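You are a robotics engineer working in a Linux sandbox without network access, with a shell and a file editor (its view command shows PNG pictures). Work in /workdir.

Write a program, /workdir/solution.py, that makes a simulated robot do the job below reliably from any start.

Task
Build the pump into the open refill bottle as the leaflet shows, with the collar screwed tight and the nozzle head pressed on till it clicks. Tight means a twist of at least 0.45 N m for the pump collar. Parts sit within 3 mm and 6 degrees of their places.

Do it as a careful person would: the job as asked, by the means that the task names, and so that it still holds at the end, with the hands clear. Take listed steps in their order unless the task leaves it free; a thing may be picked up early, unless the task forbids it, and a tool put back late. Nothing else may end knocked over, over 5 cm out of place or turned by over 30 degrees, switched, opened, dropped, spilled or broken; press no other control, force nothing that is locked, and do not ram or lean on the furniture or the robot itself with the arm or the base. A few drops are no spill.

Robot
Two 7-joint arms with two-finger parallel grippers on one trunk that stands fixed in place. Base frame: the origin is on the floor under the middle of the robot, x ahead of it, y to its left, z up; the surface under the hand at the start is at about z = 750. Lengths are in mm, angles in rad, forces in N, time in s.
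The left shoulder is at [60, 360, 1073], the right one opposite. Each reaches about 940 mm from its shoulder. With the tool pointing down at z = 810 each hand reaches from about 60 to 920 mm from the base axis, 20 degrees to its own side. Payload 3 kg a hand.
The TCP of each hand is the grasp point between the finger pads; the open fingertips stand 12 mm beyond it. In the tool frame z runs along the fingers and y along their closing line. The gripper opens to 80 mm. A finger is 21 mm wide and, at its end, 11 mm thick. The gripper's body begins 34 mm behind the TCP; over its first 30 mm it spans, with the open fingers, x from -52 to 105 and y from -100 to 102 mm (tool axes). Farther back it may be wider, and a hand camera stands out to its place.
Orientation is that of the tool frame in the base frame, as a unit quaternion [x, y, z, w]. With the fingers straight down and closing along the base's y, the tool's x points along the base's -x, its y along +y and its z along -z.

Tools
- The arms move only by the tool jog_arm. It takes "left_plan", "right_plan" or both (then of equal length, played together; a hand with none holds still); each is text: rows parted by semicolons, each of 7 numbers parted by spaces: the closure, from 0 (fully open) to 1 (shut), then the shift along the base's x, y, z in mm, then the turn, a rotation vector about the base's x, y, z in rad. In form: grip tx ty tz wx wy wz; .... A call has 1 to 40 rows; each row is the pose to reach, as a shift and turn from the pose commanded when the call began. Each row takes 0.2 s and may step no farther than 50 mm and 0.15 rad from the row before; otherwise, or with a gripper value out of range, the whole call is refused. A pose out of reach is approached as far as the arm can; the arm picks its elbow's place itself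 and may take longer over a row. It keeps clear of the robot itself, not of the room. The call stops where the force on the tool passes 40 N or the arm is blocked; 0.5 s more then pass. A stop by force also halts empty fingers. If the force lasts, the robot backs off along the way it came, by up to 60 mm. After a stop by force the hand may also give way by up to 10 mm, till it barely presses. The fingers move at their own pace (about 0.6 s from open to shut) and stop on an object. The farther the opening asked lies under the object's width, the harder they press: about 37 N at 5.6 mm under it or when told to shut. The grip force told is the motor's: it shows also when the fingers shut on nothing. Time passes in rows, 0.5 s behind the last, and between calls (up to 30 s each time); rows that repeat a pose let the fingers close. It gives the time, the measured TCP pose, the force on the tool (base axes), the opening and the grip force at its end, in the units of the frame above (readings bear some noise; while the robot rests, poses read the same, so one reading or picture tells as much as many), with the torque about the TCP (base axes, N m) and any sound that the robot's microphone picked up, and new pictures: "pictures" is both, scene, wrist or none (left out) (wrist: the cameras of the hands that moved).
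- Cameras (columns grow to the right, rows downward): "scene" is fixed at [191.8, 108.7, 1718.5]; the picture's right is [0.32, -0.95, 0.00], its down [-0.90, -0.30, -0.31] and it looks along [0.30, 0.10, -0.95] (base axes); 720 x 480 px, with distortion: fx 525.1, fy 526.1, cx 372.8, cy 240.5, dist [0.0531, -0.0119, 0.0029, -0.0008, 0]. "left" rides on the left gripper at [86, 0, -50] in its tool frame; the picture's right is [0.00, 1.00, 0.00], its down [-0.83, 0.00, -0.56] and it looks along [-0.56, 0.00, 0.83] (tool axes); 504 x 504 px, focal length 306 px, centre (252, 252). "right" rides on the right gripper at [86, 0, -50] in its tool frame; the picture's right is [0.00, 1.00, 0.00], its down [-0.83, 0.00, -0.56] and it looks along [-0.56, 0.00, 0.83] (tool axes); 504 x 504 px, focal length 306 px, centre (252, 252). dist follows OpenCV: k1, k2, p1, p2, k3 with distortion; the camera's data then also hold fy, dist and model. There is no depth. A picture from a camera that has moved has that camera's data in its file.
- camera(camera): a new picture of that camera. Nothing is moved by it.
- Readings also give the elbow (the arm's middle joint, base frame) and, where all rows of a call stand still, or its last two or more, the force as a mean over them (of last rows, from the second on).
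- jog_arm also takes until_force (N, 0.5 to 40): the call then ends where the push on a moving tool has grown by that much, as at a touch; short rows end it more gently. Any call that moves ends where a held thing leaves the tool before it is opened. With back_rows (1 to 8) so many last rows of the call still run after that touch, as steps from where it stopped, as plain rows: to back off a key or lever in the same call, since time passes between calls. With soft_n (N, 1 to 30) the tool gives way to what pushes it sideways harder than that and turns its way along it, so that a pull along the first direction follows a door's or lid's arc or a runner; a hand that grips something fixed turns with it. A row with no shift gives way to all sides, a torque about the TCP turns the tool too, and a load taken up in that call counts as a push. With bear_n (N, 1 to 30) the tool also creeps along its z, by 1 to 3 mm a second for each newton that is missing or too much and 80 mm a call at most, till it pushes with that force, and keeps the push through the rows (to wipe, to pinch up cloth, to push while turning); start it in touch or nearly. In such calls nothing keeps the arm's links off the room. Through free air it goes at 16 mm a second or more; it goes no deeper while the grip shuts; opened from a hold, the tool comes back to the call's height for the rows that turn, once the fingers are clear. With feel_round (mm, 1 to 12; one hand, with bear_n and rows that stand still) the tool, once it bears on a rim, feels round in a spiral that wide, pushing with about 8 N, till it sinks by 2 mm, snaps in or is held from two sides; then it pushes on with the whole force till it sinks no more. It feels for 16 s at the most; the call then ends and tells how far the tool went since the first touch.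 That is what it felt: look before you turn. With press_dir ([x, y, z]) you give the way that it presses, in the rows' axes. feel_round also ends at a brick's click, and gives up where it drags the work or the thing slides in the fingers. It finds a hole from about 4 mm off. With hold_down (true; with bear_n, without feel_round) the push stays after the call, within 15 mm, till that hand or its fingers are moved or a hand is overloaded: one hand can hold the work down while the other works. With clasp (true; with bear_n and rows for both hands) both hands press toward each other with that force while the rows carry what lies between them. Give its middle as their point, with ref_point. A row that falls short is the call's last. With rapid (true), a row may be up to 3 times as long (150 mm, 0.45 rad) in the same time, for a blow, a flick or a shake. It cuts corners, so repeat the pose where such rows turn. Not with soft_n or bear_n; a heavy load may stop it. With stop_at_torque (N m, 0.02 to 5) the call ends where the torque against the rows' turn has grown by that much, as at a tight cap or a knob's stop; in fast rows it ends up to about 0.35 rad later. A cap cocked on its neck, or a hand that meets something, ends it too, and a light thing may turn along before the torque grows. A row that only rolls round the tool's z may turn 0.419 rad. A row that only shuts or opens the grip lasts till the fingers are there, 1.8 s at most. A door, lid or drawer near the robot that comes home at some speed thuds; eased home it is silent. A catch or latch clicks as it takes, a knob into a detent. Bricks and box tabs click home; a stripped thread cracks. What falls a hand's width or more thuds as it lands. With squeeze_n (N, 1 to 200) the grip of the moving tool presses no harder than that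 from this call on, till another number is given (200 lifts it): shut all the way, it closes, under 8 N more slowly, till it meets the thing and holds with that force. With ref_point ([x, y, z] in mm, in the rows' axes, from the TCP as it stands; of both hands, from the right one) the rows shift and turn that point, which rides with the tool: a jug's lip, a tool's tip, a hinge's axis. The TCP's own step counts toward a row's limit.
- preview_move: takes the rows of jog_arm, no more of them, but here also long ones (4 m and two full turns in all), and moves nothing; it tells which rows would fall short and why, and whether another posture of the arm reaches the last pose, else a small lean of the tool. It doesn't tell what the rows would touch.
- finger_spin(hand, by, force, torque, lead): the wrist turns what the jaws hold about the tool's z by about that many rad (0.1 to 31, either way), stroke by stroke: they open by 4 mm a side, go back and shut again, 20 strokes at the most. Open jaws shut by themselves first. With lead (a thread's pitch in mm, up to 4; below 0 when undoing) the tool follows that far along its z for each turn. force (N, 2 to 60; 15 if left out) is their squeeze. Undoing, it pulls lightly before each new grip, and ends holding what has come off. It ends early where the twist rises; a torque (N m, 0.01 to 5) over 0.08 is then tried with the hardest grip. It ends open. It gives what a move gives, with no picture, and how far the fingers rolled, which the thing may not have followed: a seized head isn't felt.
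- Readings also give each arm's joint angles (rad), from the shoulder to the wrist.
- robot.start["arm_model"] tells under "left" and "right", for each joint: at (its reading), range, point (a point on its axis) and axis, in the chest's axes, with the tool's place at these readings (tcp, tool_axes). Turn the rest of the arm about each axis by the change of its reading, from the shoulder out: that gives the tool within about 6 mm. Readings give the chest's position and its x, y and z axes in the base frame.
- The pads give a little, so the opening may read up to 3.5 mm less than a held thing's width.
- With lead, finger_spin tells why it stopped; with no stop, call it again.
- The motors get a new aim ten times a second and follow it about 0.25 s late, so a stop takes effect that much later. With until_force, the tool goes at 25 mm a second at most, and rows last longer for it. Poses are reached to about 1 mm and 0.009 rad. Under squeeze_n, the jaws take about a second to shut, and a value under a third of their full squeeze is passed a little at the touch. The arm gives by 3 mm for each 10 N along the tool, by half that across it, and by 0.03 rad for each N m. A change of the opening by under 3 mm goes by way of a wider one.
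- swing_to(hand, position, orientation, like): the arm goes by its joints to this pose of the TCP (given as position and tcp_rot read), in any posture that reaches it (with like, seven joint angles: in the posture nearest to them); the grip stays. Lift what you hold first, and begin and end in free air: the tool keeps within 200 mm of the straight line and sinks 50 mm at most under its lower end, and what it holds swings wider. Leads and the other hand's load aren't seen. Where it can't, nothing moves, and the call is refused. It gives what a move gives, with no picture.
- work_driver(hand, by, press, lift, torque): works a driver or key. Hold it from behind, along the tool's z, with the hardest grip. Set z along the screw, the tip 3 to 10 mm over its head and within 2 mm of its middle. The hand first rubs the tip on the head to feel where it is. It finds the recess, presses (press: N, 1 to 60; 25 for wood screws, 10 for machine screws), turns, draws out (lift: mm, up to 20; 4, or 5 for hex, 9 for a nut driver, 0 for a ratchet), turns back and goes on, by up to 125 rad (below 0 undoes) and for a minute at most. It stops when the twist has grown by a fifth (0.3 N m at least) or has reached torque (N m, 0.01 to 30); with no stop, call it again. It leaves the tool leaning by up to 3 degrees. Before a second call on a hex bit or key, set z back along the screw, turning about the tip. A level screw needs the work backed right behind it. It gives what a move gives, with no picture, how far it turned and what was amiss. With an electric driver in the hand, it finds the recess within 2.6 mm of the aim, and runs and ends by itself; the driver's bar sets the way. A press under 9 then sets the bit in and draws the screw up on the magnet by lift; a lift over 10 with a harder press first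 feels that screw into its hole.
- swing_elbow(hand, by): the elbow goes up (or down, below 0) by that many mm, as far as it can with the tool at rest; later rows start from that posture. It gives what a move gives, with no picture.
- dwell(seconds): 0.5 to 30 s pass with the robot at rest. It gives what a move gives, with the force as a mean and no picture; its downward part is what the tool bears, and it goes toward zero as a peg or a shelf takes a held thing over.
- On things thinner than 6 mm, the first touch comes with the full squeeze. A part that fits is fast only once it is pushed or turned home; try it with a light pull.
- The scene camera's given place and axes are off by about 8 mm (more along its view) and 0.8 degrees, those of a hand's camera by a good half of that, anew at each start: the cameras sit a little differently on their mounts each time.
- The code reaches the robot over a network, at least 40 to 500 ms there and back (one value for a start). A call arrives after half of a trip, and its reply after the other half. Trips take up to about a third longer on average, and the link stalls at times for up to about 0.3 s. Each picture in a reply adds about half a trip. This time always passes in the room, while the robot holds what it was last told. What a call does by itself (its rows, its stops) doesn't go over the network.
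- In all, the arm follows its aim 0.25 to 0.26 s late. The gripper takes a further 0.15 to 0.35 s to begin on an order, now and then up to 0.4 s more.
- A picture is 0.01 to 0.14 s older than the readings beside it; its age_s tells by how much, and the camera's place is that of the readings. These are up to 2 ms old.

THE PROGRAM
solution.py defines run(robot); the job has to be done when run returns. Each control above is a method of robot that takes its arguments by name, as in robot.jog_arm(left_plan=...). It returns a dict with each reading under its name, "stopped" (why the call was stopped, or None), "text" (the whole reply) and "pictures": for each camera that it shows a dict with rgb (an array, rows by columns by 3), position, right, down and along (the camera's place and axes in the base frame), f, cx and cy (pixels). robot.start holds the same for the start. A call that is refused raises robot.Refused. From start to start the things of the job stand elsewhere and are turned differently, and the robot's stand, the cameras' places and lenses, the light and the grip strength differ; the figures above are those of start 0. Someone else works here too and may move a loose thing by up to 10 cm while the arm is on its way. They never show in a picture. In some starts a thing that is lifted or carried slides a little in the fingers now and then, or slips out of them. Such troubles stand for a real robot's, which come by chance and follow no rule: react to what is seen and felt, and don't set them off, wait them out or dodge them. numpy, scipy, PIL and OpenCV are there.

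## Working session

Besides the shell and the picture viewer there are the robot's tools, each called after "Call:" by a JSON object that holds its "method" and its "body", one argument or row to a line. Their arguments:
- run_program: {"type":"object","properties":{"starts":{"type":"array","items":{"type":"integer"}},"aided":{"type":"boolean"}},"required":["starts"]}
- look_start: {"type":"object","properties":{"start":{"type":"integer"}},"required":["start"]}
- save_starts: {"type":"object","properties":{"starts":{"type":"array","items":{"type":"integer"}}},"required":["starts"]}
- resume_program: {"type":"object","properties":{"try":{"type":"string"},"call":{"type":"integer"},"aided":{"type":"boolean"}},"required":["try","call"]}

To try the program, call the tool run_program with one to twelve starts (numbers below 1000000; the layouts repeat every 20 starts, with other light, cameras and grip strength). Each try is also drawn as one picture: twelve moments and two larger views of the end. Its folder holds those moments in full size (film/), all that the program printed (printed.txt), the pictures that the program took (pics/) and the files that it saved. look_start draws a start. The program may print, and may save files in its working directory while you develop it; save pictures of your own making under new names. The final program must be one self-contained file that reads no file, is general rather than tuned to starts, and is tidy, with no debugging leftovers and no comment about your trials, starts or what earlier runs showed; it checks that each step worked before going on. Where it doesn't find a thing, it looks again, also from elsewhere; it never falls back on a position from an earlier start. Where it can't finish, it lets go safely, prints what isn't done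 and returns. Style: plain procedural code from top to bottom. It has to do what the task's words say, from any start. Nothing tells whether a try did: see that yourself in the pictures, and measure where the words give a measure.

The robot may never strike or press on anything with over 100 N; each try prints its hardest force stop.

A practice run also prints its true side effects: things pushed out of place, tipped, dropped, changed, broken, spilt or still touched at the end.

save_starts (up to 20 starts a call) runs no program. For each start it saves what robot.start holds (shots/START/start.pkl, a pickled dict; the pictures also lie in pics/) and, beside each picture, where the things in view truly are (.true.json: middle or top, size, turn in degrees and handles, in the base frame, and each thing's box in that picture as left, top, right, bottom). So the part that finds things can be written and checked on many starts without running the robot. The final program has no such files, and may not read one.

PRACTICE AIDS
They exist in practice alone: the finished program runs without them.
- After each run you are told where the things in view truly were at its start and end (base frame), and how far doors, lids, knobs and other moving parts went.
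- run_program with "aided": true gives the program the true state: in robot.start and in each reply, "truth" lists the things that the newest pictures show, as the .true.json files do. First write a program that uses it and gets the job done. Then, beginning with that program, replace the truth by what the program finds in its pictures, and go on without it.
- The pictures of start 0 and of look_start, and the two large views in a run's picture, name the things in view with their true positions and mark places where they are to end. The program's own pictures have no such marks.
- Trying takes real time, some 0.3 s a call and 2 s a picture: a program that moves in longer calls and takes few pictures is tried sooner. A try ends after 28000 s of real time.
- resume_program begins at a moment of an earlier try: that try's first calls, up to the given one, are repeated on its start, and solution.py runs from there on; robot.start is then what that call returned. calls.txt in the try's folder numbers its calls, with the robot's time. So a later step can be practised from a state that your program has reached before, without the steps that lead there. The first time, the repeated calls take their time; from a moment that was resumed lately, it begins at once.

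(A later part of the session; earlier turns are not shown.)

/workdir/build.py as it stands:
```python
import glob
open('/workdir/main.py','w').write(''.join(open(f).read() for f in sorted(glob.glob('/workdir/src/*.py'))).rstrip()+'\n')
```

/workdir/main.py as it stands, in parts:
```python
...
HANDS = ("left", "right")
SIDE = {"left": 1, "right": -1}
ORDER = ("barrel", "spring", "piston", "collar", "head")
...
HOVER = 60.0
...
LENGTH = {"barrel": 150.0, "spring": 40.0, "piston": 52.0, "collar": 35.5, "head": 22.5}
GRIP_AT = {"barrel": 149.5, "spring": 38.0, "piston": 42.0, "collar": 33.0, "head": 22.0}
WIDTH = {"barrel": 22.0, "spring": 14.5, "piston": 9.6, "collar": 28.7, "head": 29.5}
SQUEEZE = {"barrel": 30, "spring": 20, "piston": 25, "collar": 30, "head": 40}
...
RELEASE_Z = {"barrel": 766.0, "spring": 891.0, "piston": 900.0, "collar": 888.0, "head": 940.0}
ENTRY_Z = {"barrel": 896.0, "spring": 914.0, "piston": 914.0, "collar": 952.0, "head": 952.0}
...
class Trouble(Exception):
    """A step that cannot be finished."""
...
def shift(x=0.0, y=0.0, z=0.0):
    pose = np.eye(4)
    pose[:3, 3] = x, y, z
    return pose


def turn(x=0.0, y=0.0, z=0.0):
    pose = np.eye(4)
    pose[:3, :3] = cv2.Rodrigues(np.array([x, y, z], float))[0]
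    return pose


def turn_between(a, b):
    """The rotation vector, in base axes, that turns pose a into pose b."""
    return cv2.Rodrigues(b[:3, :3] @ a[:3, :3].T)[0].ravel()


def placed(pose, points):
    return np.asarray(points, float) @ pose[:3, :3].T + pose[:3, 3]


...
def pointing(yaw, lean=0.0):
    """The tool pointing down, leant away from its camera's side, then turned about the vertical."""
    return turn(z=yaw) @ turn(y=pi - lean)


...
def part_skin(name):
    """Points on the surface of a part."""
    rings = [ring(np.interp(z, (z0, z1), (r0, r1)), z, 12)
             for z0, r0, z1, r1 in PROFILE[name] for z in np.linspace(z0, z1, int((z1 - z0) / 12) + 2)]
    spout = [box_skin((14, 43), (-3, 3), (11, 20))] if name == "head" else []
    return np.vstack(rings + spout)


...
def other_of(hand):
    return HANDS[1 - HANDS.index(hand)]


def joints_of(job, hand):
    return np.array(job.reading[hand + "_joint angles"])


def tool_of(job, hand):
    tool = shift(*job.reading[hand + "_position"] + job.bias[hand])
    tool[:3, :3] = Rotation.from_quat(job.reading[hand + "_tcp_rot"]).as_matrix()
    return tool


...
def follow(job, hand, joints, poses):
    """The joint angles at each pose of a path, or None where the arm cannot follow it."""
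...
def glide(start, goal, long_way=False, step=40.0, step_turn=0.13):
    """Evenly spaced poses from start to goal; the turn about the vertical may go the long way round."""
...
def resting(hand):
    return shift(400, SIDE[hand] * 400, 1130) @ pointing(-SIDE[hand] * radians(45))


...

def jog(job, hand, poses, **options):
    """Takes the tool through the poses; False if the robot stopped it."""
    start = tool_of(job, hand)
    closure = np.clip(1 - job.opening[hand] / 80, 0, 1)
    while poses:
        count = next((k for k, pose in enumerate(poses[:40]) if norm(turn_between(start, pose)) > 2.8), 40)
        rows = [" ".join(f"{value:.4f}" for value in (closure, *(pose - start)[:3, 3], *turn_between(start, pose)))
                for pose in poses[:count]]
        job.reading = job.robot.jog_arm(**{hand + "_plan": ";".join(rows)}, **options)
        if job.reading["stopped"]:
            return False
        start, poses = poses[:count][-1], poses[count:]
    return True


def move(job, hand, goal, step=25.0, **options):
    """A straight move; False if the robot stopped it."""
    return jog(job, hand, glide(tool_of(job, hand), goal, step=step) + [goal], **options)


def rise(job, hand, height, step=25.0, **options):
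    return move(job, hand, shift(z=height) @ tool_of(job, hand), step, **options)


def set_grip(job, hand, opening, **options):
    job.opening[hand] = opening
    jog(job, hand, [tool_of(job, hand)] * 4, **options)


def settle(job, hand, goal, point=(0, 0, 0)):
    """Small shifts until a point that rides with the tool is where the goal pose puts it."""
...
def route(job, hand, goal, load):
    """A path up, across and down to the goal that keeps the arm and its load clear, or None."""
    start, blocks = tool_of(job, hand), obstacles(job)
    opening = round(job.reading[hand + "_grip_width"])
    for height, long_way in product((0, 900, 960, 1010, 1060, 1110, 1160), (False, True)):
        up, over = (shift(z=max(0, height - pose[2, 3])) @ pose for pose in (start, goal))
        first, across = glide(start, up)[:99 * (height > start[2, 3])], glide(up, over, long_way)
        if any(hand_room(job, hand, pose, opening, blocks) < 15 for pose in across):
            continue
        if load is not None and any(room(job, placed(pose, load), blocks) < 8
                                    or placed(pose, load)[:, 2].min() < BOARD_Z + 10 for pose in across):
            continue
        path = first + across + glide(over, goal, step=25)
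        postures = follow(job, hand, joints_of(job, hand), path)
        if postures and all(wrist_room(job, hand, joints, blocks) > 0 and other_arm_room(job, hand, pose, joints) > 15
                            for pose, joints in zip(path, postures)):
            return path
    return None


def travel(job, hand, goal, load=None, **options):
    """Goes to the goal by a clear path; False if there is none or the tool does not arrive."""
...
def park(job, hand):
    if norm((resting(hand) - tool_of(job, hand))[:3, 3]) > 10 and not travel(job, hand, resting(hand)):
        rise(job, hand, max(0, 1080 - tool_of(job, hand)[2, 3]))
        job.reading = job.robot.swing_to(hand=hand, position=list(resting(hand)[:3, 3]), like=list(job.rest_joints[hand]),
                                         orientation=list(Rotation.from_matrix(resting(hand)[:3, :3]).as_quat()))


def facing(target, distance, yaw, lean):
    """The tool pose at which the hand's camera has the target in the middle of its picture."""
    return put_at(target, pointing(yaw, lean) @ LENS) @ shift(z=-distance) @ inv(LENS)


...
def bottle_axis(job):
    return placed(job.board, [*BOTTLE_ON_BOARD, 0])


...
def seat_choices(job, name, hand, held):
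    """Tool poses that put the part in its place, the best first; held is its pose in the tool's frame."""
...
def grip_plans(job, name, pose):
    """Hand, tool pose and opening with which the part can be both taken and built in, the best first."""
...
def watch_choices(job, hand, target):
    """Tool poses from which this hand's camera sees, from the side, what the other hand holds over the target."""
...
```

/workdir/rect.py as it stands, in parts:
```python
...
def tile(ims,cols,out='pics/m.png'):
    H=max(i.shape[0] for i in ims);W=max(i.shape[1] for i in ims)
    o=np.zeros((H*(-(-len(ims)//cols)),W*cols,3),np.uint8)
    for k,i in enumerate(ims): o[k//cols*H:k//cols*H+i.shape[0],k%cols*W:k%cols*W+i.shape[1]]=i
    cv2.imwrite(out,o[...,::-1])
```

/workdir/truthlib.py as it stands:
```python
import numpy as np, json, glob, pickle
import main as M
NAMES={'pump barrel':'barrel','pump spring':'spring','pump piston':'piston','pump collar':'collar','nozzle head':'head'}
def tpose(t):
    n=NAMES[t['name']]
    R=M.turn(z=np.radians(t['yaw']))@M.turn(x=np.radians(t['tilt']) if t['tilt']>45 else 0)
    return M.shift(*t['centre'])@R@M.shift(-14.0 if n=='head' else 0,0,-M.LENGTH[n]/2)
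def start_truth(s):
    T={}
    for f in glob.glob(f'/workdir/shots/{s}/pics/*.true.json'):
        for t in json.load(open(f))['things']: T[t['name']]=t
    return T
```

```bash
cd /workdir; python - <<'E'
s=open('src/30_motion.py').read()
a=s.index('def jog('); b=s.index('def move(')
s=s[:a]+'''def rows_of(job, hand, start, poses):
    closure = np.clip(1 - job.opening[hand] / 80, 0, 1)
    rows = ([closure, *(pose - start)[:3, 3], *turn_between(start, pose)] for pose in poses)
    return {hand + "_plan": ";".join(" ".join(f"{value:.4f}" for value in row) for row in rows)}


def jog(job, hand, poses, **options):
    """Takes the tool through the poses; False if the robot stopped it."""
    start = tool_of(job, hand)
    for first in range(0, len(poses), 40):
        job.reading = job.robot.jog_arm(**rows_of(job, hand, start, poses[first:first + 40]), **options)
        if job.reading["stopped"]:
            return False
        start = poses[first:first + 40][-1]
    return True


'''+s[b:]
s=s.replace('''            return path
    return None''','''            sparse = path[::-len(path) // 40][::-1]
            if "every row is in reach" in job.robot.preview_move(**rows_of(job, hand, start, sparse))["text"]:
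                return path
    return None''')
open('src/30_motion.py','w').write(s)
E
python build.py
cat > proxy.py <<'E'
import pickle,time
class Proxy:
    def __init__(s,robot): s._r=robot; s.start=robot.start; s.Refused=robot.Refused; s.log=[('start',{},dict(robot.start),'')]; s.tag=''; s.T={}; s.see(robot.start)
    def see(s,r):
        for t in r.get('truth') or []: s.T[t['name']]=t
    def __getattr__(s,n):
        f=getattr(s._r,n)
        def g(**k):
            r=f(**k); s.log.append((n,k,dict(r),s.tag)); s.see(r)
            if n=='preview_move':
                if 'every row' not in r['text']: print('  #',len(s.log)-1,'preview:',r['text'][:260].replace('\n',' '))
            else:
                ex=[l for l in r['text'].split('\n') if l.startswith(('stopped','heard'))]
                if ex: print('  #',len(s.log)-1,s.tag,' / '.join(ex)[:150])
            return r
        return g
    def save(s): pickle.dump(s.log,open('log.pkl','wb'))
E
cat > solution.py <<'E'
import sys; sys.path.insert(0,'/workdir')
from main import *
from proxy import Proxy
from truthlib import tpose,NAMES
INV={v:k for k,v in NAMES.items()}
np.set_printoptions(precision=1,suppress=True)
def run(robot):
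    P=Proxy(robot)
    try: work(P)
    except Trouble as e: print('TROUBLE',e)
    finally: P.save()
def need(ok,what):
    if not ok: raise Trouble(what)
def work(P):
    job=SimpleNamespace(robot=P,reading=P.start,bias={h:np.zeros(3) for h in HANDS},built=[],loose={},board=shift(530,30),leaflet=shift(1500,0,750),spout_yaw=radians(-91.5),rest_joints={},opening={h:80 for h in HANDS})
    def cam(h,tag): P.tag=tag; P.camera(camera=h)
    def truth():
        for k,t in P.T.items():
            if k in NAMES and NAMES[k] not in job.built:
                n=NAMES[k]
                if n in job.loose and n!=job.inhand and norm((job.loose[n]-tpose(t))[:3,3])>4: print('  MOVED',n,job.loose[n][:3,3],'->',tpose(t)[:3,3],t['tilt'],'at',len(P.log)-1,P.tag)
                if n!=job.inhand: job.loose[n]=tpose(t)
        if 'refill bottle' in P.T and not job.built: job.board=shift(*np.array(P.T['refill bottle']['centre'][:2])-[10,0])
        lf=P.T.get('pump leaflet')
        job.leaflet=shift(*lf['centre'][:2],750)@turn(z=radians(lf['yaw']+90))@shift(-96) if lf else shift(job.board[0,3]+200,job.board[1,3],750)
    job.inhand=None; truth()
    for h in HANDS: job.rest_joints[h]=follow(job,h,joints_of(job,h),glide(tool_of(job,h),resting(h)))[-1]
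    for h in HANDS: park(job,h)
    for h in HANDS:
        s=SIDE[h]
        need(travel(job,h,facing([520,s*110,750],450,0,radians(-20))),'survey'); cam(h,'first'); truth()
        B=job.board[:3,3]+[0,0,756]
        for off,d,yaw,lean in (((60,s*110,0),400,-s*15,-10),((0,s*30,0),390,-s*90,-5),((0,s*40,0),400,-s*170,-20),((0,s*40,0),360,s*45,0)):
            if travel(job,h,facing(B+off,d,radians(yaw),radians(lean))): cam(h,'survey'); truth()
            else: print('  no survey',h,yaw)
        park(job,h)
    top=int(P.start['left_position'][0]*10)%2
    for n in ORDER:
        for k in range(4):
            P.tag=n; pose=job.loose[n]
            for h,tool,op in grip_plans(job,n,pose):
                job.opening[h]=80
                if travel(job,h,shift(z=HOVER+60)@tool@shift(y=50)) : cam(h,n+' side')
                if travel(job,h,shift(z=HOVER)@tool): break
            else: raise Trouble('no grip '+n)
            cam(h,n+' hover'); truth()
            if norm((job.loose[n]-pose)[:3,3])<3: break
        job.opening[h]=op
        need(move(job,h,tool,10,until_force=8),'descent'); settle(job,h,tool)
        set_grip(job,h,0,squeeze_n=SQUEEZE[n]); job.inhand=n; del job.loose[n]
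        held=inv(tool_of(job,h))@pose; load=placed(held,part_skin(n))
        def show(tag):
            t=P.T[INV[n]]; e=(tool_of(job,h)@held@shift(14.0*(n=='head'),0,LENGTH[n]/2))[:3,3]
            print(n,h,tag,'w',job.reading[h+'_grip_width'],job.reading[h+'_grasp_force'],'off',np.array(t['centre'])-e,'tilt',t['tilt'],'z',t['foot_top_z'][0],'yaw',t['yaw']); return np.array(t['centre'])-e
        cam(h,n+' shut'); 
        ok=rise(job,h,50); cam(h,n+' lifted'); show('lifted'); need(ok,'lift')
        for seat in seat_choices(job,n,h,held):
            hover=shift(z=ENTRY_Z[n]+8-RELEASE_Z[n])@seat
            if travel(job,h,shift(z=12)@hover,load): break
            if job.reading['stopped']: cam(h,n+' lost'); cam('scene',n+' lost'); show('lost'); raise Trouble('carry')
        else: raise Trouble('no seat')
        move(job,h,hover); settle(job,h,hover,held[:3,3]); cam(h,n+' held')
        o=other_of(h)
        for w in watch_choices(job,o,bottle_axis(job)+[0,0,ENTRY_Z[n]+5]):
            if (w[2,2]>-0.5)==bool(top) and travel(job,o,w): cam(o,n+' watch'); break
        else: print('  no watch')
        e=show('hover'); tgt=P.T['refill bottle' if n=='barrel' else 'pump barrel' if n in('spring','piston') else 'pump piston']['centre']
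        if n=='barrel' or abs(e).max()<1.5: e*=0
        hover=shift(*(tgt[:2]-bottle_axis(job)[:2]))@shift(*-e)@hover; settle(job,h,hover,held[:3,3])
        down=shift(z=RELEASE_Z[n]-ENTRY_Z[n]-8-(0 if n=='spring' else 8 if n=='head' else 4))@hover
        move(job,h,down,4 if n=='barrel' else 2,until_force=22 if n=='head' else 4); cam(o,n+' in'); show('in F%s'%job.reading[h+'_contact_force'])
        set_grip(job,h,WIDTH[n]+14); job.built.append(n); job.inhand=None
        if n=='collar':
            cam(o,n+' released'); show('released'); rise(job,h,50)
            g=shift(*P.T['pump collar']['centre'][:2],926)@pointing(-SIDE[h]*radians(30)); move(job,h,shift(z=50)@g); cam(h,'collar regrip'); move(job,h,g,5,until_force=5); settle(job,h,g)
            for k in range(3):
                job.reading=r=P.finger_spin(hand=h,by=8,force=30,torque=0.6,lead=3); print('  spin',r[h+'_position'],[l for l in r['text'].split('\n') if l.startswith(('fingers','strokes'))])
                if 'twist at' in r['text']: break
        rise(job,h,45); cam(h,n+' done'); cam(o,n+' done'); t=P.T[INV[n]]; print('  done',t['centre'],t['tilt'],t['yaw'],t['foot_top_z'],'bottle',P.T['refill bottle']['centre'],P.T['refill bottle']['yaw'])
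        park(job,o); park(job,h); truth()
E
```

```text
(no output)
```

Call:
{"method": "run_program", "body": {
  "starts": [21],
  "aided": true
}}

```text
start 21: the program ran to its end; ended at 536 s after 235 calls; force stops 0; side effects: none; picture: runs/013_start21/film.png
truly, at the start (base frame, mm): pump barrel middle [590.0, 204.0, 782.0], turned -90.0 degrees; pump spring middle [732.0, -78.0, 770.0], turned 63.0 degrees; pump piston middle [440.0, -159.0, 776.0], turned 115.0 degrees; pump collar middle [511.0, 123.0, 774.0], turned -126.0 degrees; nozzle head middle [473.0, -41.0, 767.0], turned -144.0 degrees; bottle brush middle [578.0, -445.0, 812.0], turned -90.0 degrees; washed cap middle [511.0, -385.0, 767.0], turned -90.0 degrees; short peg middle [618.0, -400.0, 780.0], turned -90.0 degrees; long peg middle [693.0, -385.0, 795.0], turned -90.0 degrees; refill bottle middle [593.0, 79.0, 826.0], turned -90.0 degrees; washed cap middle [511.0, -445.0, 767.0], turned -90.0 degrees; long peg middle [693.0, -445.0, 795.0], turned -90.0 degrees; peg board middle [603.0, -445.0, 764.0], turned -90.0 degrees; short peg middle [618.0, -490.0, 780.0], turned -90.0 degrees; washed cap middle [511.0, -505.0, 767.0], turned -90.0 degrees; pump board middle [583.0, 79.0, 766.0], turned -90.0 degrees
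truly, at the end (base frame, mm): pump piston middle [594.0, 80.0, 926.0], turned 97.0 degrees; pump collar middle [593.0, 80.0, 900.0], turned 4.0 degrees; nozzle head middle [593.0, 66.0, 952.0], turned -91.0 degrees; bottle brush middle [578.0, -445.0, 812.0], turned -90.0 degrees; washed cap middle [511.0, -385.0, 767.0], turned -90.0 degrees; washed cap middle [511.0, -445.0, 767.0], turned -90.0 degrees; washed cap middle [511.0, -505.0, 767.0], turned -90.0 degrees; short peg middle [618.0, -400.0, 780.0], turned -90.0 degrees; short peg middle [618.0, -490.0, 780.0], turned -90.0 degrees; lens box middle [508.0, 585.0, 759.0], turned -86.0 degrees; peg board middle [603.0, -445.0, 764.0], turned -90.0 degrees; long peg middle [693.0, -385.0, 795.0], turned -90.0 degrees
d fall short: row 32, 33 (row 32: joint 4 at its end (1 is at the shoulder); short by 7.0 mm and 2.95 rad; another posture of the arm reaches the last pose)
  # 91 preview: left hand would fall short: row 34, 35, 36 (row 34: joint 4 at its end (1 is at the shoulder); short by 6.0 mm and 2.81 rad; another posture of the arm reaches the last pose)
spring right lifted w 14.3 19.1 off [ 0.1 -0.2  0.2] tilt 0 z 801.0 yaw 63.0
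spring right hover w 14.3 18.8 off [ 0.   0.3 -0.4] tilt 0 z 921.0 yaw 60.0
spring right in F[0.3, 0.5, 1.4] w 14.3 19.3 off [ 0.1 -0.1 -0.3] tilt 0 z 891.0 yaw 59.0
  done [593.0, 80.0, 880.0] 0 59.0 [860.0, 900.0] bottle [593.0, 79.0, 826.0] -90.0
piston right lifted w 9.1 26.0 off [0.2 0.2 0.1] tilt 0 z 800.0 yaw 115.0
piston right hover w 9.1 25.8 off [-0.  -0.2 -0.4] tilt 0 z 922.0 yaw 91.0
  # 147 piston watch stopped in row 15 (right hand): the force on the tool changed by as much as was asked; the commanded pose now lies on the row's line, as far along as 
piston right in F[0.1, -0.1, 1.1] w 9.1 26.3 off [ 0.6  0.4 -0.1] tilt 0 z 900.0 yaw 91.0
  done [594.0, 79.0, 926.0] 0 91.0 [900.0, 952.0] bottle [593.0, 79.0, 826.0] -90.0
collar left lifted w 28.4 28.6 off [-0.  -0.   0.1] tilt 1 z 806.0 yaw -126.0
collar left hover w 28.4 28.1 off [-0.2  0.1  0.1] tilt 1 z 960.0 yaw -166.0
  # 181 collar watch stopped in row 35 (left hand): the force on the tool changed by as much as was asked; the commanded pose now lies on the row's line, as far along as t
collar left in F[0.0, 0.2, 0.2] w 28.4 28.2 off [-0.3 -0.2 -0. ] tilt 1 z 896.0 yaw -165.0
collar left released w 43.2 0.1 off [-1.3 -0.2 -7.9] tilt 0 z 888.0 yaw -166.0
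  # 188 collar regrip stopped in row 4 (left hand): the force on the tool changed by as much as was asked (hand on the other arm); the commanded pose now lies on the row's 
  spin [598.5, 80.1, 924.0] ['fingers rolled: 5.934', 'strokes: 8']
  # 194 collar regrip stopped: the twist at the wrist rose to the torque asked for
  spin [592.2, 78.9, 925.1] ['fingers rolled: 5.358', 'strokes: 6']
  done [593.0, 80.0, 900.0] 0 4.0 [882.0, 917.0] bottle [593.0, 80.0, 826.0] -92.0
head right lifted w 28.5 40.2 off [-0.1  0.2  0.1] tilt 0 z 806.0 yaw -144.0
head right hover w 28.5 39.9 off [-0.6 -0.3  0.4] tilt 0 z 961.0 yaw -91.0
  # 226 head watch heard: snap
head right in F[0.6, 0.4, 14.1] w 28.5 39.9 off [-1.1 -0.4 -0.2] tilt 0 z 940.0 yaw -91.0
  done [593.0, 66.0, 952.0] 1 -91.0 [940.0, 963.0] bottle [593.0, 80.0, 826.0] -92.0
```

```bash
cd /workdir; head -c 5000 runs/013_start21/printed.txt | cut -c1-230 | head -24; cat > lv.py <<'E'
import pickle,sys,numpy as np,cv2
from rect import tile
L=pickle.load(open(sys.argv[1]+'/log.pkl','rb')); ims=[]
for a in sys.argv[3:]:
    for i,(n,k,r,tag) in enumerate(L):
        if a==str(i) or (not a.isdigit() and a in tag):
            for c,p in r.get('pictures',{}).items():
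                m=p['rgb']; m=m[:,108:612] if c=='scene' else m[::-1,::-1] if p['down'][2]>0 else m
                m=np.ascontiguousarray(m); cv2.putText(m,f'{i} {c[0]} {tag}',(3,14),0,.5,(255,0,0)); ims.append(m)
tile(ims,int(sys.argv[2]))
E
python lv.py runs/013_start21 4 first survey
```

```text
  # 17 preview: left hand would fall short: row 25, 26, 27, 28, 29, 30 (row 25: joint 2, 7 at its end (1 is at the shoulder); short by 1.0 mm and 0.977 rad; another posture of the arm reaches the last pose)
  # 18 preview: left hand would fall short: row 25, 26, 27, 28, 29, 30 (row 25: joint 2, 7 at its end (1 is at the shoulder); short by 1.0 mm and 0.977 rad; another posture of the arm reaches the last pose)
  # 19 preview: left hand would fall short: row 25, 26, 27, 28, 29, 30 (row 25: joint 2, 7 at its end (1 is at the shoulder); short by 1.0 mm and 0.977 rad; another posture of the arm reaches the last pose)
  # 20 preview: left hand would fall short: row 25, 26, 27, 28, 29, 30 (row 25: joint 2, 7 at its end (1 is at the shoulder); short by 1.0 mm and 0.977 rad; another posture of the arm reaches the last pose)
  # 21 preview: left hand would fall short: row 25, 26, 27, 28, 29, 30, 31, 32 (row 25: joint 2, 7 at its end (1 is at the shoulder); short by 0.0 mm and 0.977 rad; another posture of the arm reaches the last pose)
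  # 22 preview: left hand would fall short: row 27, 28, 29, 30, 31, 32, 33, 34, 35, 36 (row 27: joint 2, 7 at its end (1 is at the shoulder); short by 1.0 mm and 0.96 rad; another posture of the arm reaches the last pose)
  # 23 preview: left hand would fall short: row 28, 29, 30, 31, 32, 33, 34, 35, 36, 37, 38, 39 (row 28: joint 2, 7 at its end (1 is at the shoulder); short by 1.0 mm and 0.96 rad; another posture of the arm reaches the last pose)
  no survey left 45
  # 38 preview: right hand would fall short: row 25, 26, 27, 28, 29, 30 (row 25: joint 7 at its end (1 is at the shoulder); short by 1.0 mm and 0.908 rad; another posture of the arm reaches the last pose)
  # 39 preview: right hand would fall short: row 25, 26, 27, 28, 29, 30 (row 25: joint 7 at its end (1 is at the shoulder); short by 1.0 mm and 0.908 rad; another posture of the arm reaches the last pose)
  # 40 preview: right hand would fall short: row 25, 26, 27, 28, 29, 30 (row 25: joint 7 at its end (1 is at the shoulder); short by 1.0 mm and 0.908 rad; another posture of the arm reaches the last pose)
  # 41 preview: right hand would fall short: row 25, 26, 27, 28, 29, 30 (row 25: joint 7 at its end (1 is at the shoulder); short by 0.0 mm and 0.908 rad; another posture of the arm reaches the last pose)
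  # 42 preview: right hand would fall short: row 25, 26, 27, 28, 29, 30, 31, 32 (row 25: joint 7 at its end (1 is at the shoulder); short by 2.0 mm and 0.908 rad; another posture of the arm reaches the last pose)
  # 43 preview: right hand would fall short: row 27, 28, 29, 30, 31, 32, 33, 34, 35, 36 (row 27: joint 7 at its end (1 is at the shoulder); short by 1.0 mm and 0.925 rad; another posture of the arm reaches the last pose)
  # 44 preview: right hand would fall short: row 28, 29, 30, 31, 32, 33, 34, 35, 36, 37, 38, 39 (row 28: joint 7 at its end (1 is at the shoulder); short by 1.0 mm and 0.942 rad; another posture of the arm reaches the last pose)
  no survey right -45
barrel left lifted w 21.1 27.2 off [-0.3  0.1  0.6] tilt 90 z 814.0 yaw -90.0
barrel left hover w 21.0 27.0 off [-0.3 -0.7  0.2] tilt 1 z 904.0 yaw 46.0
  # 77 barrel watch stopped in row 37 (left hand): the force on the tool changed by as much as was asked; the commanded pose now lies on the row's line, as far along as t
barrel left in F[0.3, 0.3, 0.7] w 21.0 27.7 off [-0.4 -0.3 -0.1] tilt 1 z 764.0 yaw 46.0
  done [593.0, 79.0, 839.0] 0 45.0 [764.0, 914.0] bottle [593.0, 79.0, 826.0] -90.0
  # 85 preview: left hand would fall short: row 28, 29 (row 28: joint 4 at its end (1 is at the shoulder); short by 7.0 mm and 2.95 rad; another posture of the arm reaches the last pose)
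  # 86 preview: left hand would fall short: row 28, 29 (row 28: joint 4 at its end (1 is at the shoulder); short by 7.0 mm and 2.95 rad; another posture of the arm reaches the last pose)
  # 87 preview: left hand would fall short: row 29, 30 (row 29: joint 4 at its end (1 is at the shoulder); short by 7.0 mm and 2.95 rad; another posture of the arm reaches the last pose)
```

View /workdir/pics/m.png

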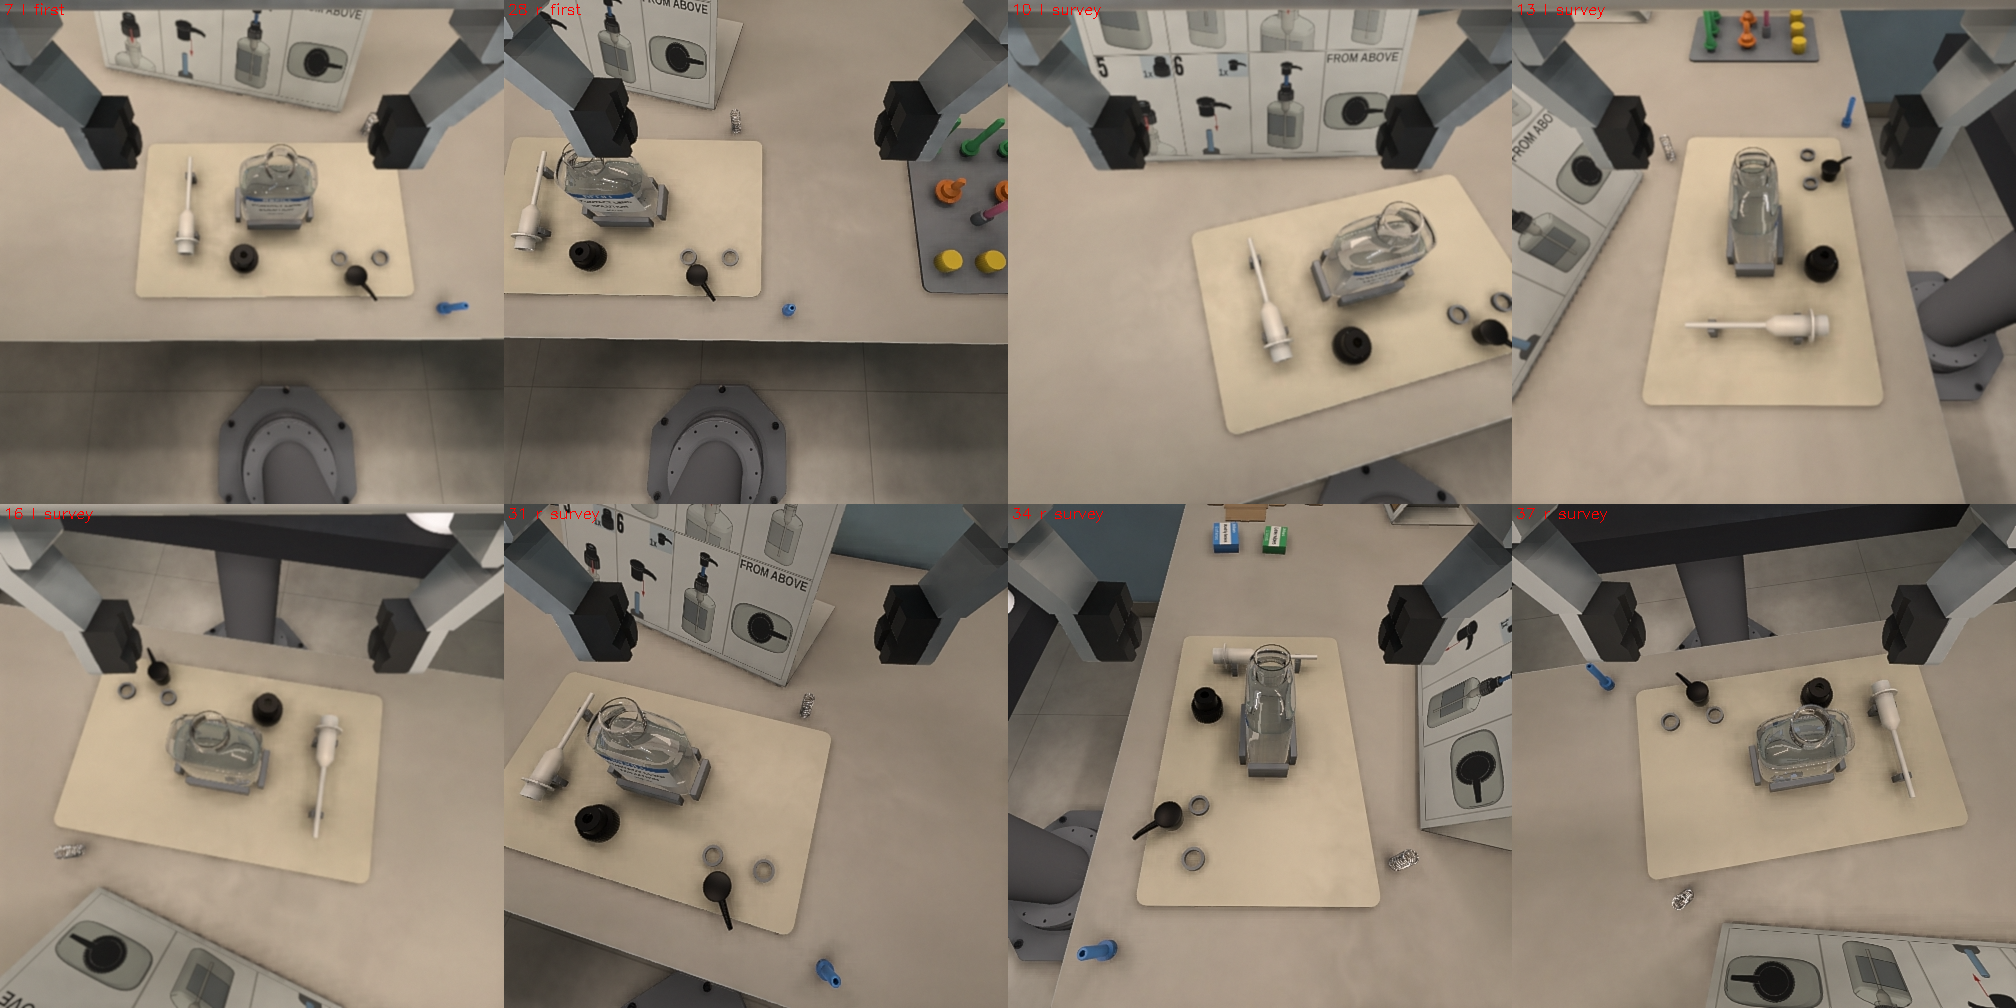

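```bash
cd /workdir; python lv.py runs/013_start21 5 hover held watch done; python - <<'E'
import cv2
m=cv2.imread('pics/m.png'); cv2.imwrite('pics/m.png',cv2.resize(m,None,fx=.75,fy=.75,interpolation=cv2.INTER_AREA))
E
```

```text
(no output)
```

View /workdir/pics/m.png

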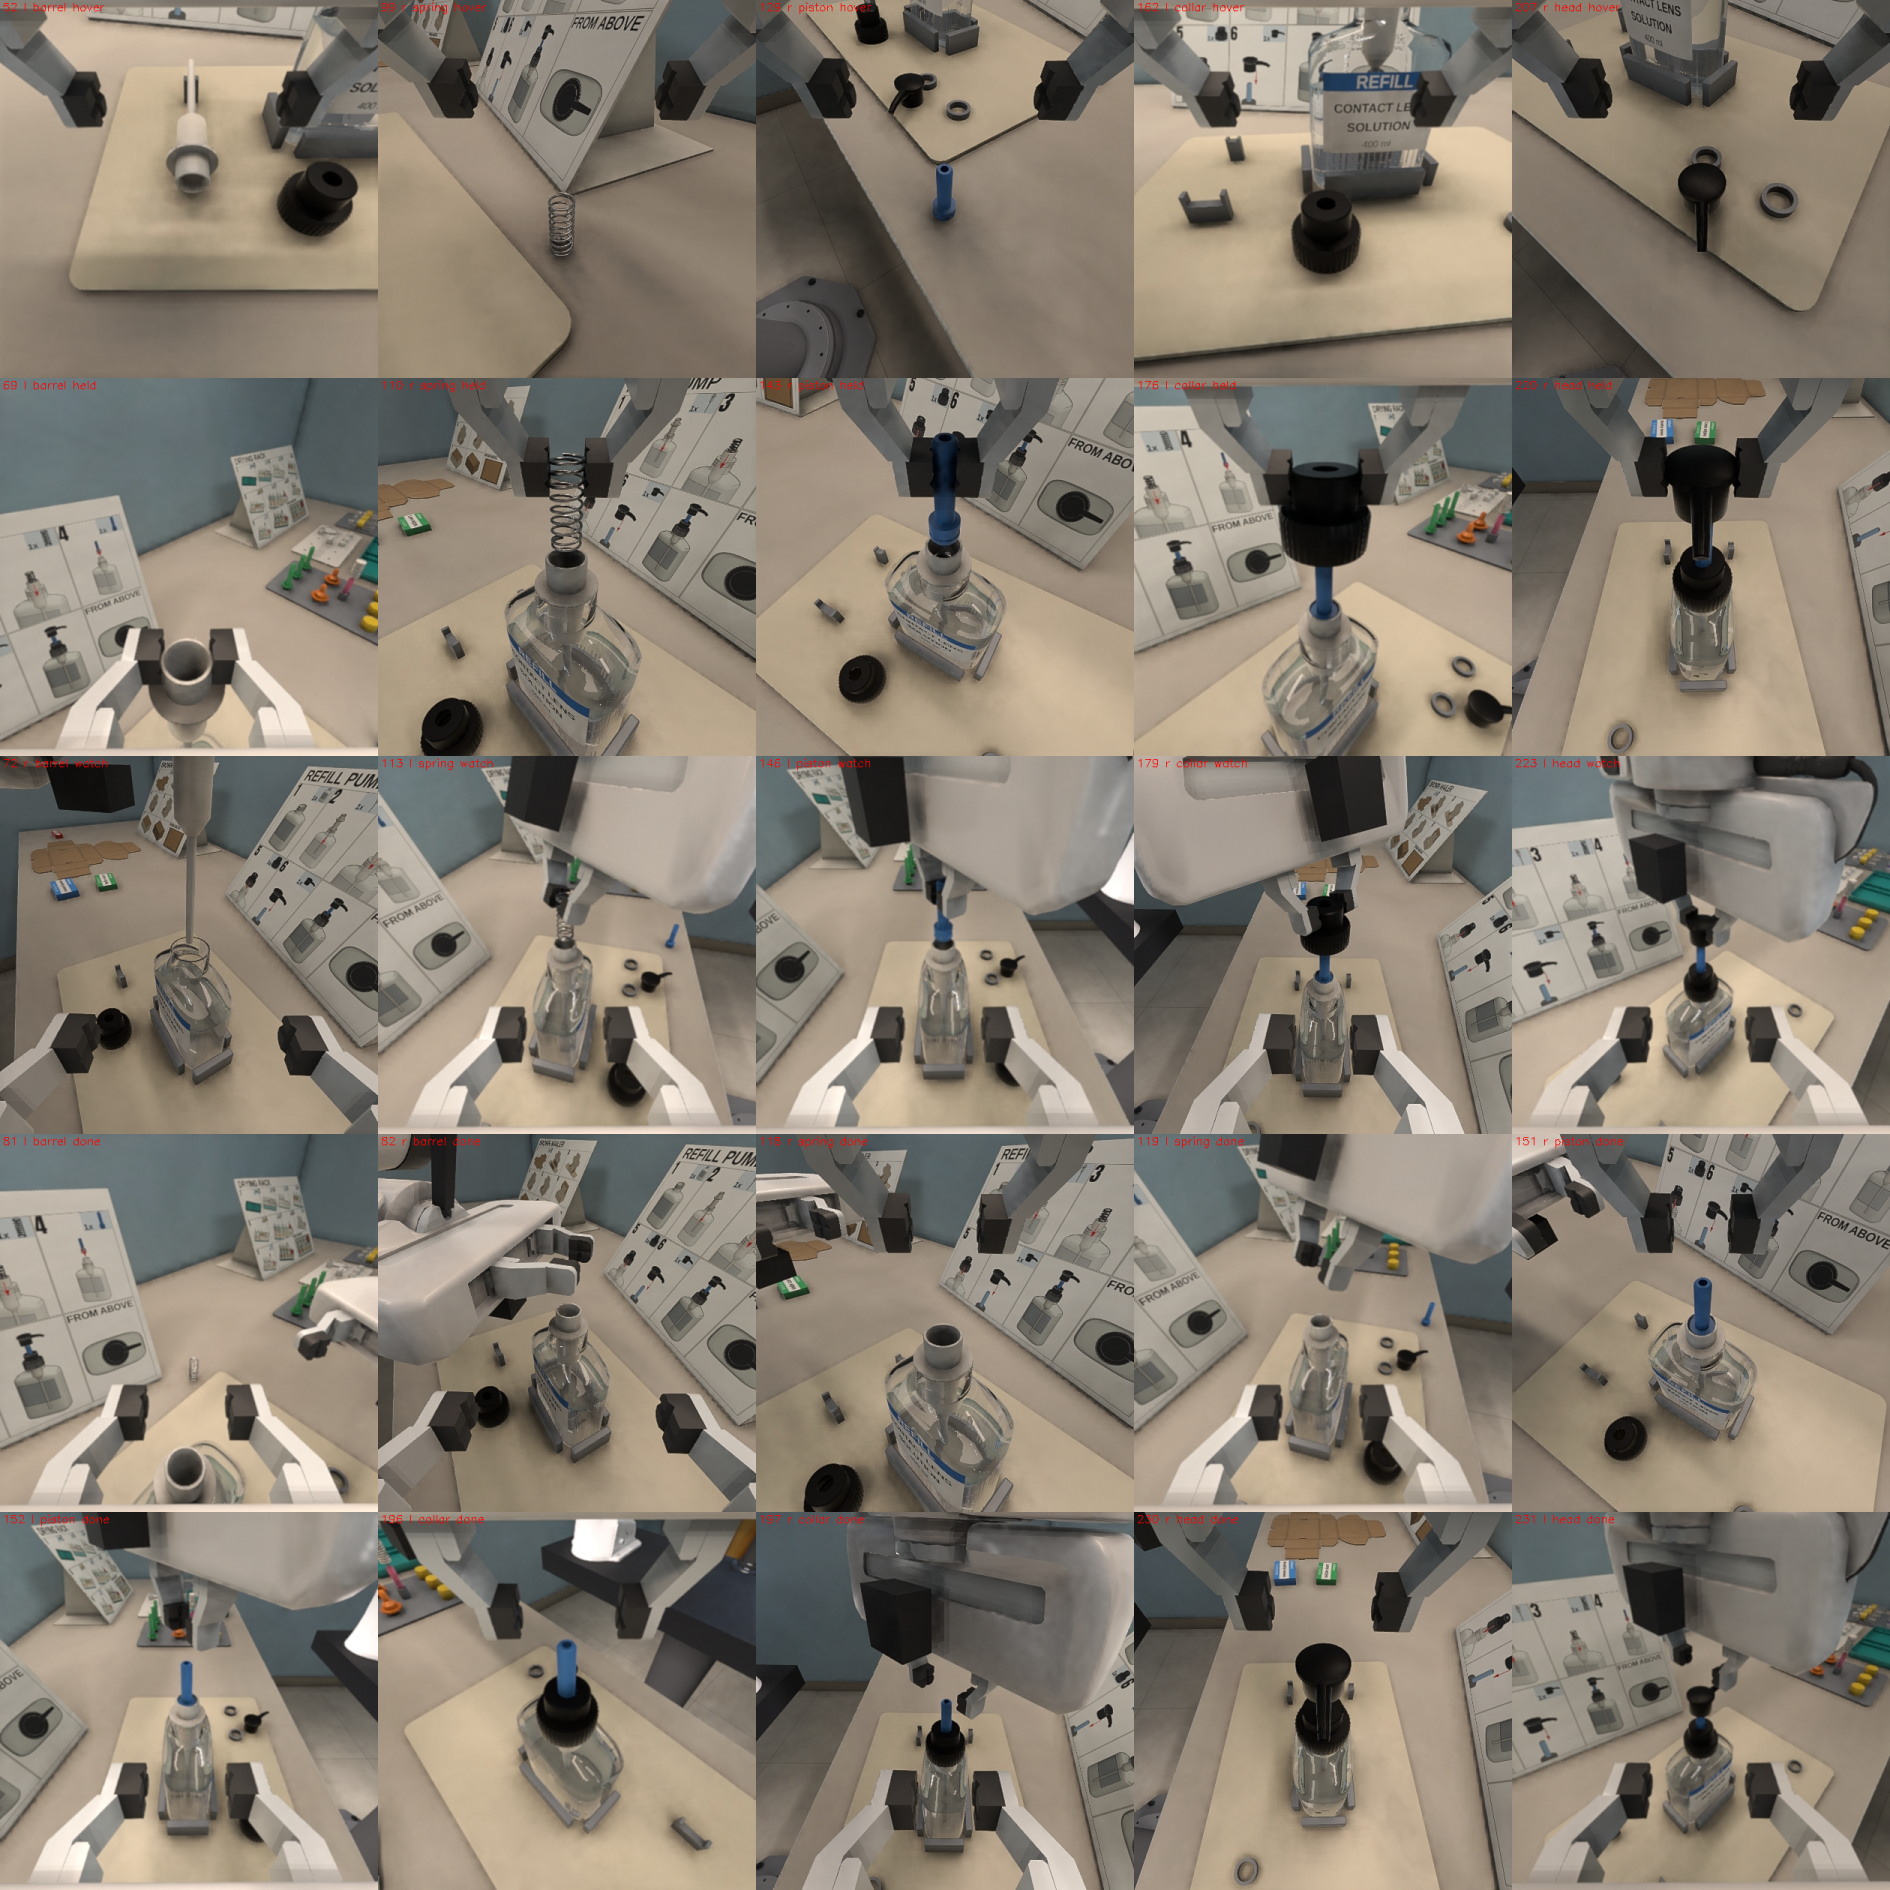

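```bash
cd /workdir; python - <<'E'
import pickle,numpy as np
L=pickle.load(open('runs/013_start21/log.pkl','rb')); t=0; tot={}
for n,k,r,tag in L[1:]:
    if 'time_s' not in r: continue
    rows=max([len(v.split(';')) for a,v in k.items() if a.endswith('plan')]+[0])
    dt=r['time_s']-t; t=r['time_s']; e=tot.setdefault(n,[0,0,0]); e[0]+=1; e[1]+=dt; e[2]+=rows*.2+.5*(n=='jog_arm')
print(tot)
s=open('src/30_motion.py').read()
a=s.index('def rows_of('); b=s.index('def move(')
s=s[:a]+'''def rows_of(job, hand, start, poses):
    """The poses as a plan of shifts and turns from the start pose."""
    closure = np.clip(1 - job.opening[hand] / 80, 0, 1)
    rows, before = [], np.zeros(3)
    for pose in poses:
        spin = turn_between(start, pose)
        further = spin * (1 - 2 * pi / max(norm(spin), 1e-6))
        before = min(spin, further, key=lambda choice: norm(choice - before))
        rows.append(" ".join(f"{value:.4f}" for value in (closure, *(pose - start)[:3, 3], *before)))
    return {hand + "_plan": ";".join(rows)}


def jog(job, hand, poses, **options):
    """Takes the tool through the poses; False if the robot stopped it."""
    start = tool_of(job, hand)
    while poses:
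        count = next((k for k, pose in enumerate(poses[:40]) if norm(turn_between(start, pose)) > 2.9), 40)
        job.reading = job.robot.jog_arm(**rows_of(job, hand, start, poses[:count]), **options)
        if job.reading["stopped"]:
            return False
        start, poses = poses[:count][-1], poses[count:]
    return True


'''+s[b:]
open('src/30_motion.py','w').write(s)
s=open('solution.py').read()
s=s.replace("cam(o,n+' released'); show('released'); rise(job,h,50)","cam(o,n+' released'); show('released'); park(job,o); rise(job,h,50)")
s=s.replace("rise(job,h,45); cam(h,n+' done'); cam(o,n+' done');","rise(job,h,45); cam(h,n+' done'); n=='collar' or cam(o,n+' done');")
s=s.replace("cam(h,n+' shut'); ","").replace("cam(o,n+' in'); show('in F%s'%job.reading[h+'_contact_force'])","print('  in',tool_of(job,h)[2,3]-GRIP_AT[n],job.reading[h+'_contact_force'])")
s=s.replace("top=int(P.start['left_position'][0]*10)%2","top=1")
s=s.replace("ok=rise(job,h,50); cam(h,n+' lifted'); show('lifted'); need(ok,'lift')","ok=rise(job,h,50); cam(h,n+' lifted'); show('lifted'); ok or cam('scene','lost'); need(ok,'lift')")
s=s.replace("def run(robot):\n    P=Proxy(robot)","def run(robot):\n    import time; t0=time.time(); P=Proxy(robot)").replace("finally: P.save()","finally: P.save(); print('\\n'*1500,'real',time.time()-t0,'cpu',time.process_time())")
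open('solution.py','w').write(s)
E
python build.py
```

```text
{'jog_arm': [115, 429.3, 249.10000000000025], 'swing_to': [1, 4.900000000000006, 0.0], 'finger_spin': [2, 101.5, 0.0]}
```

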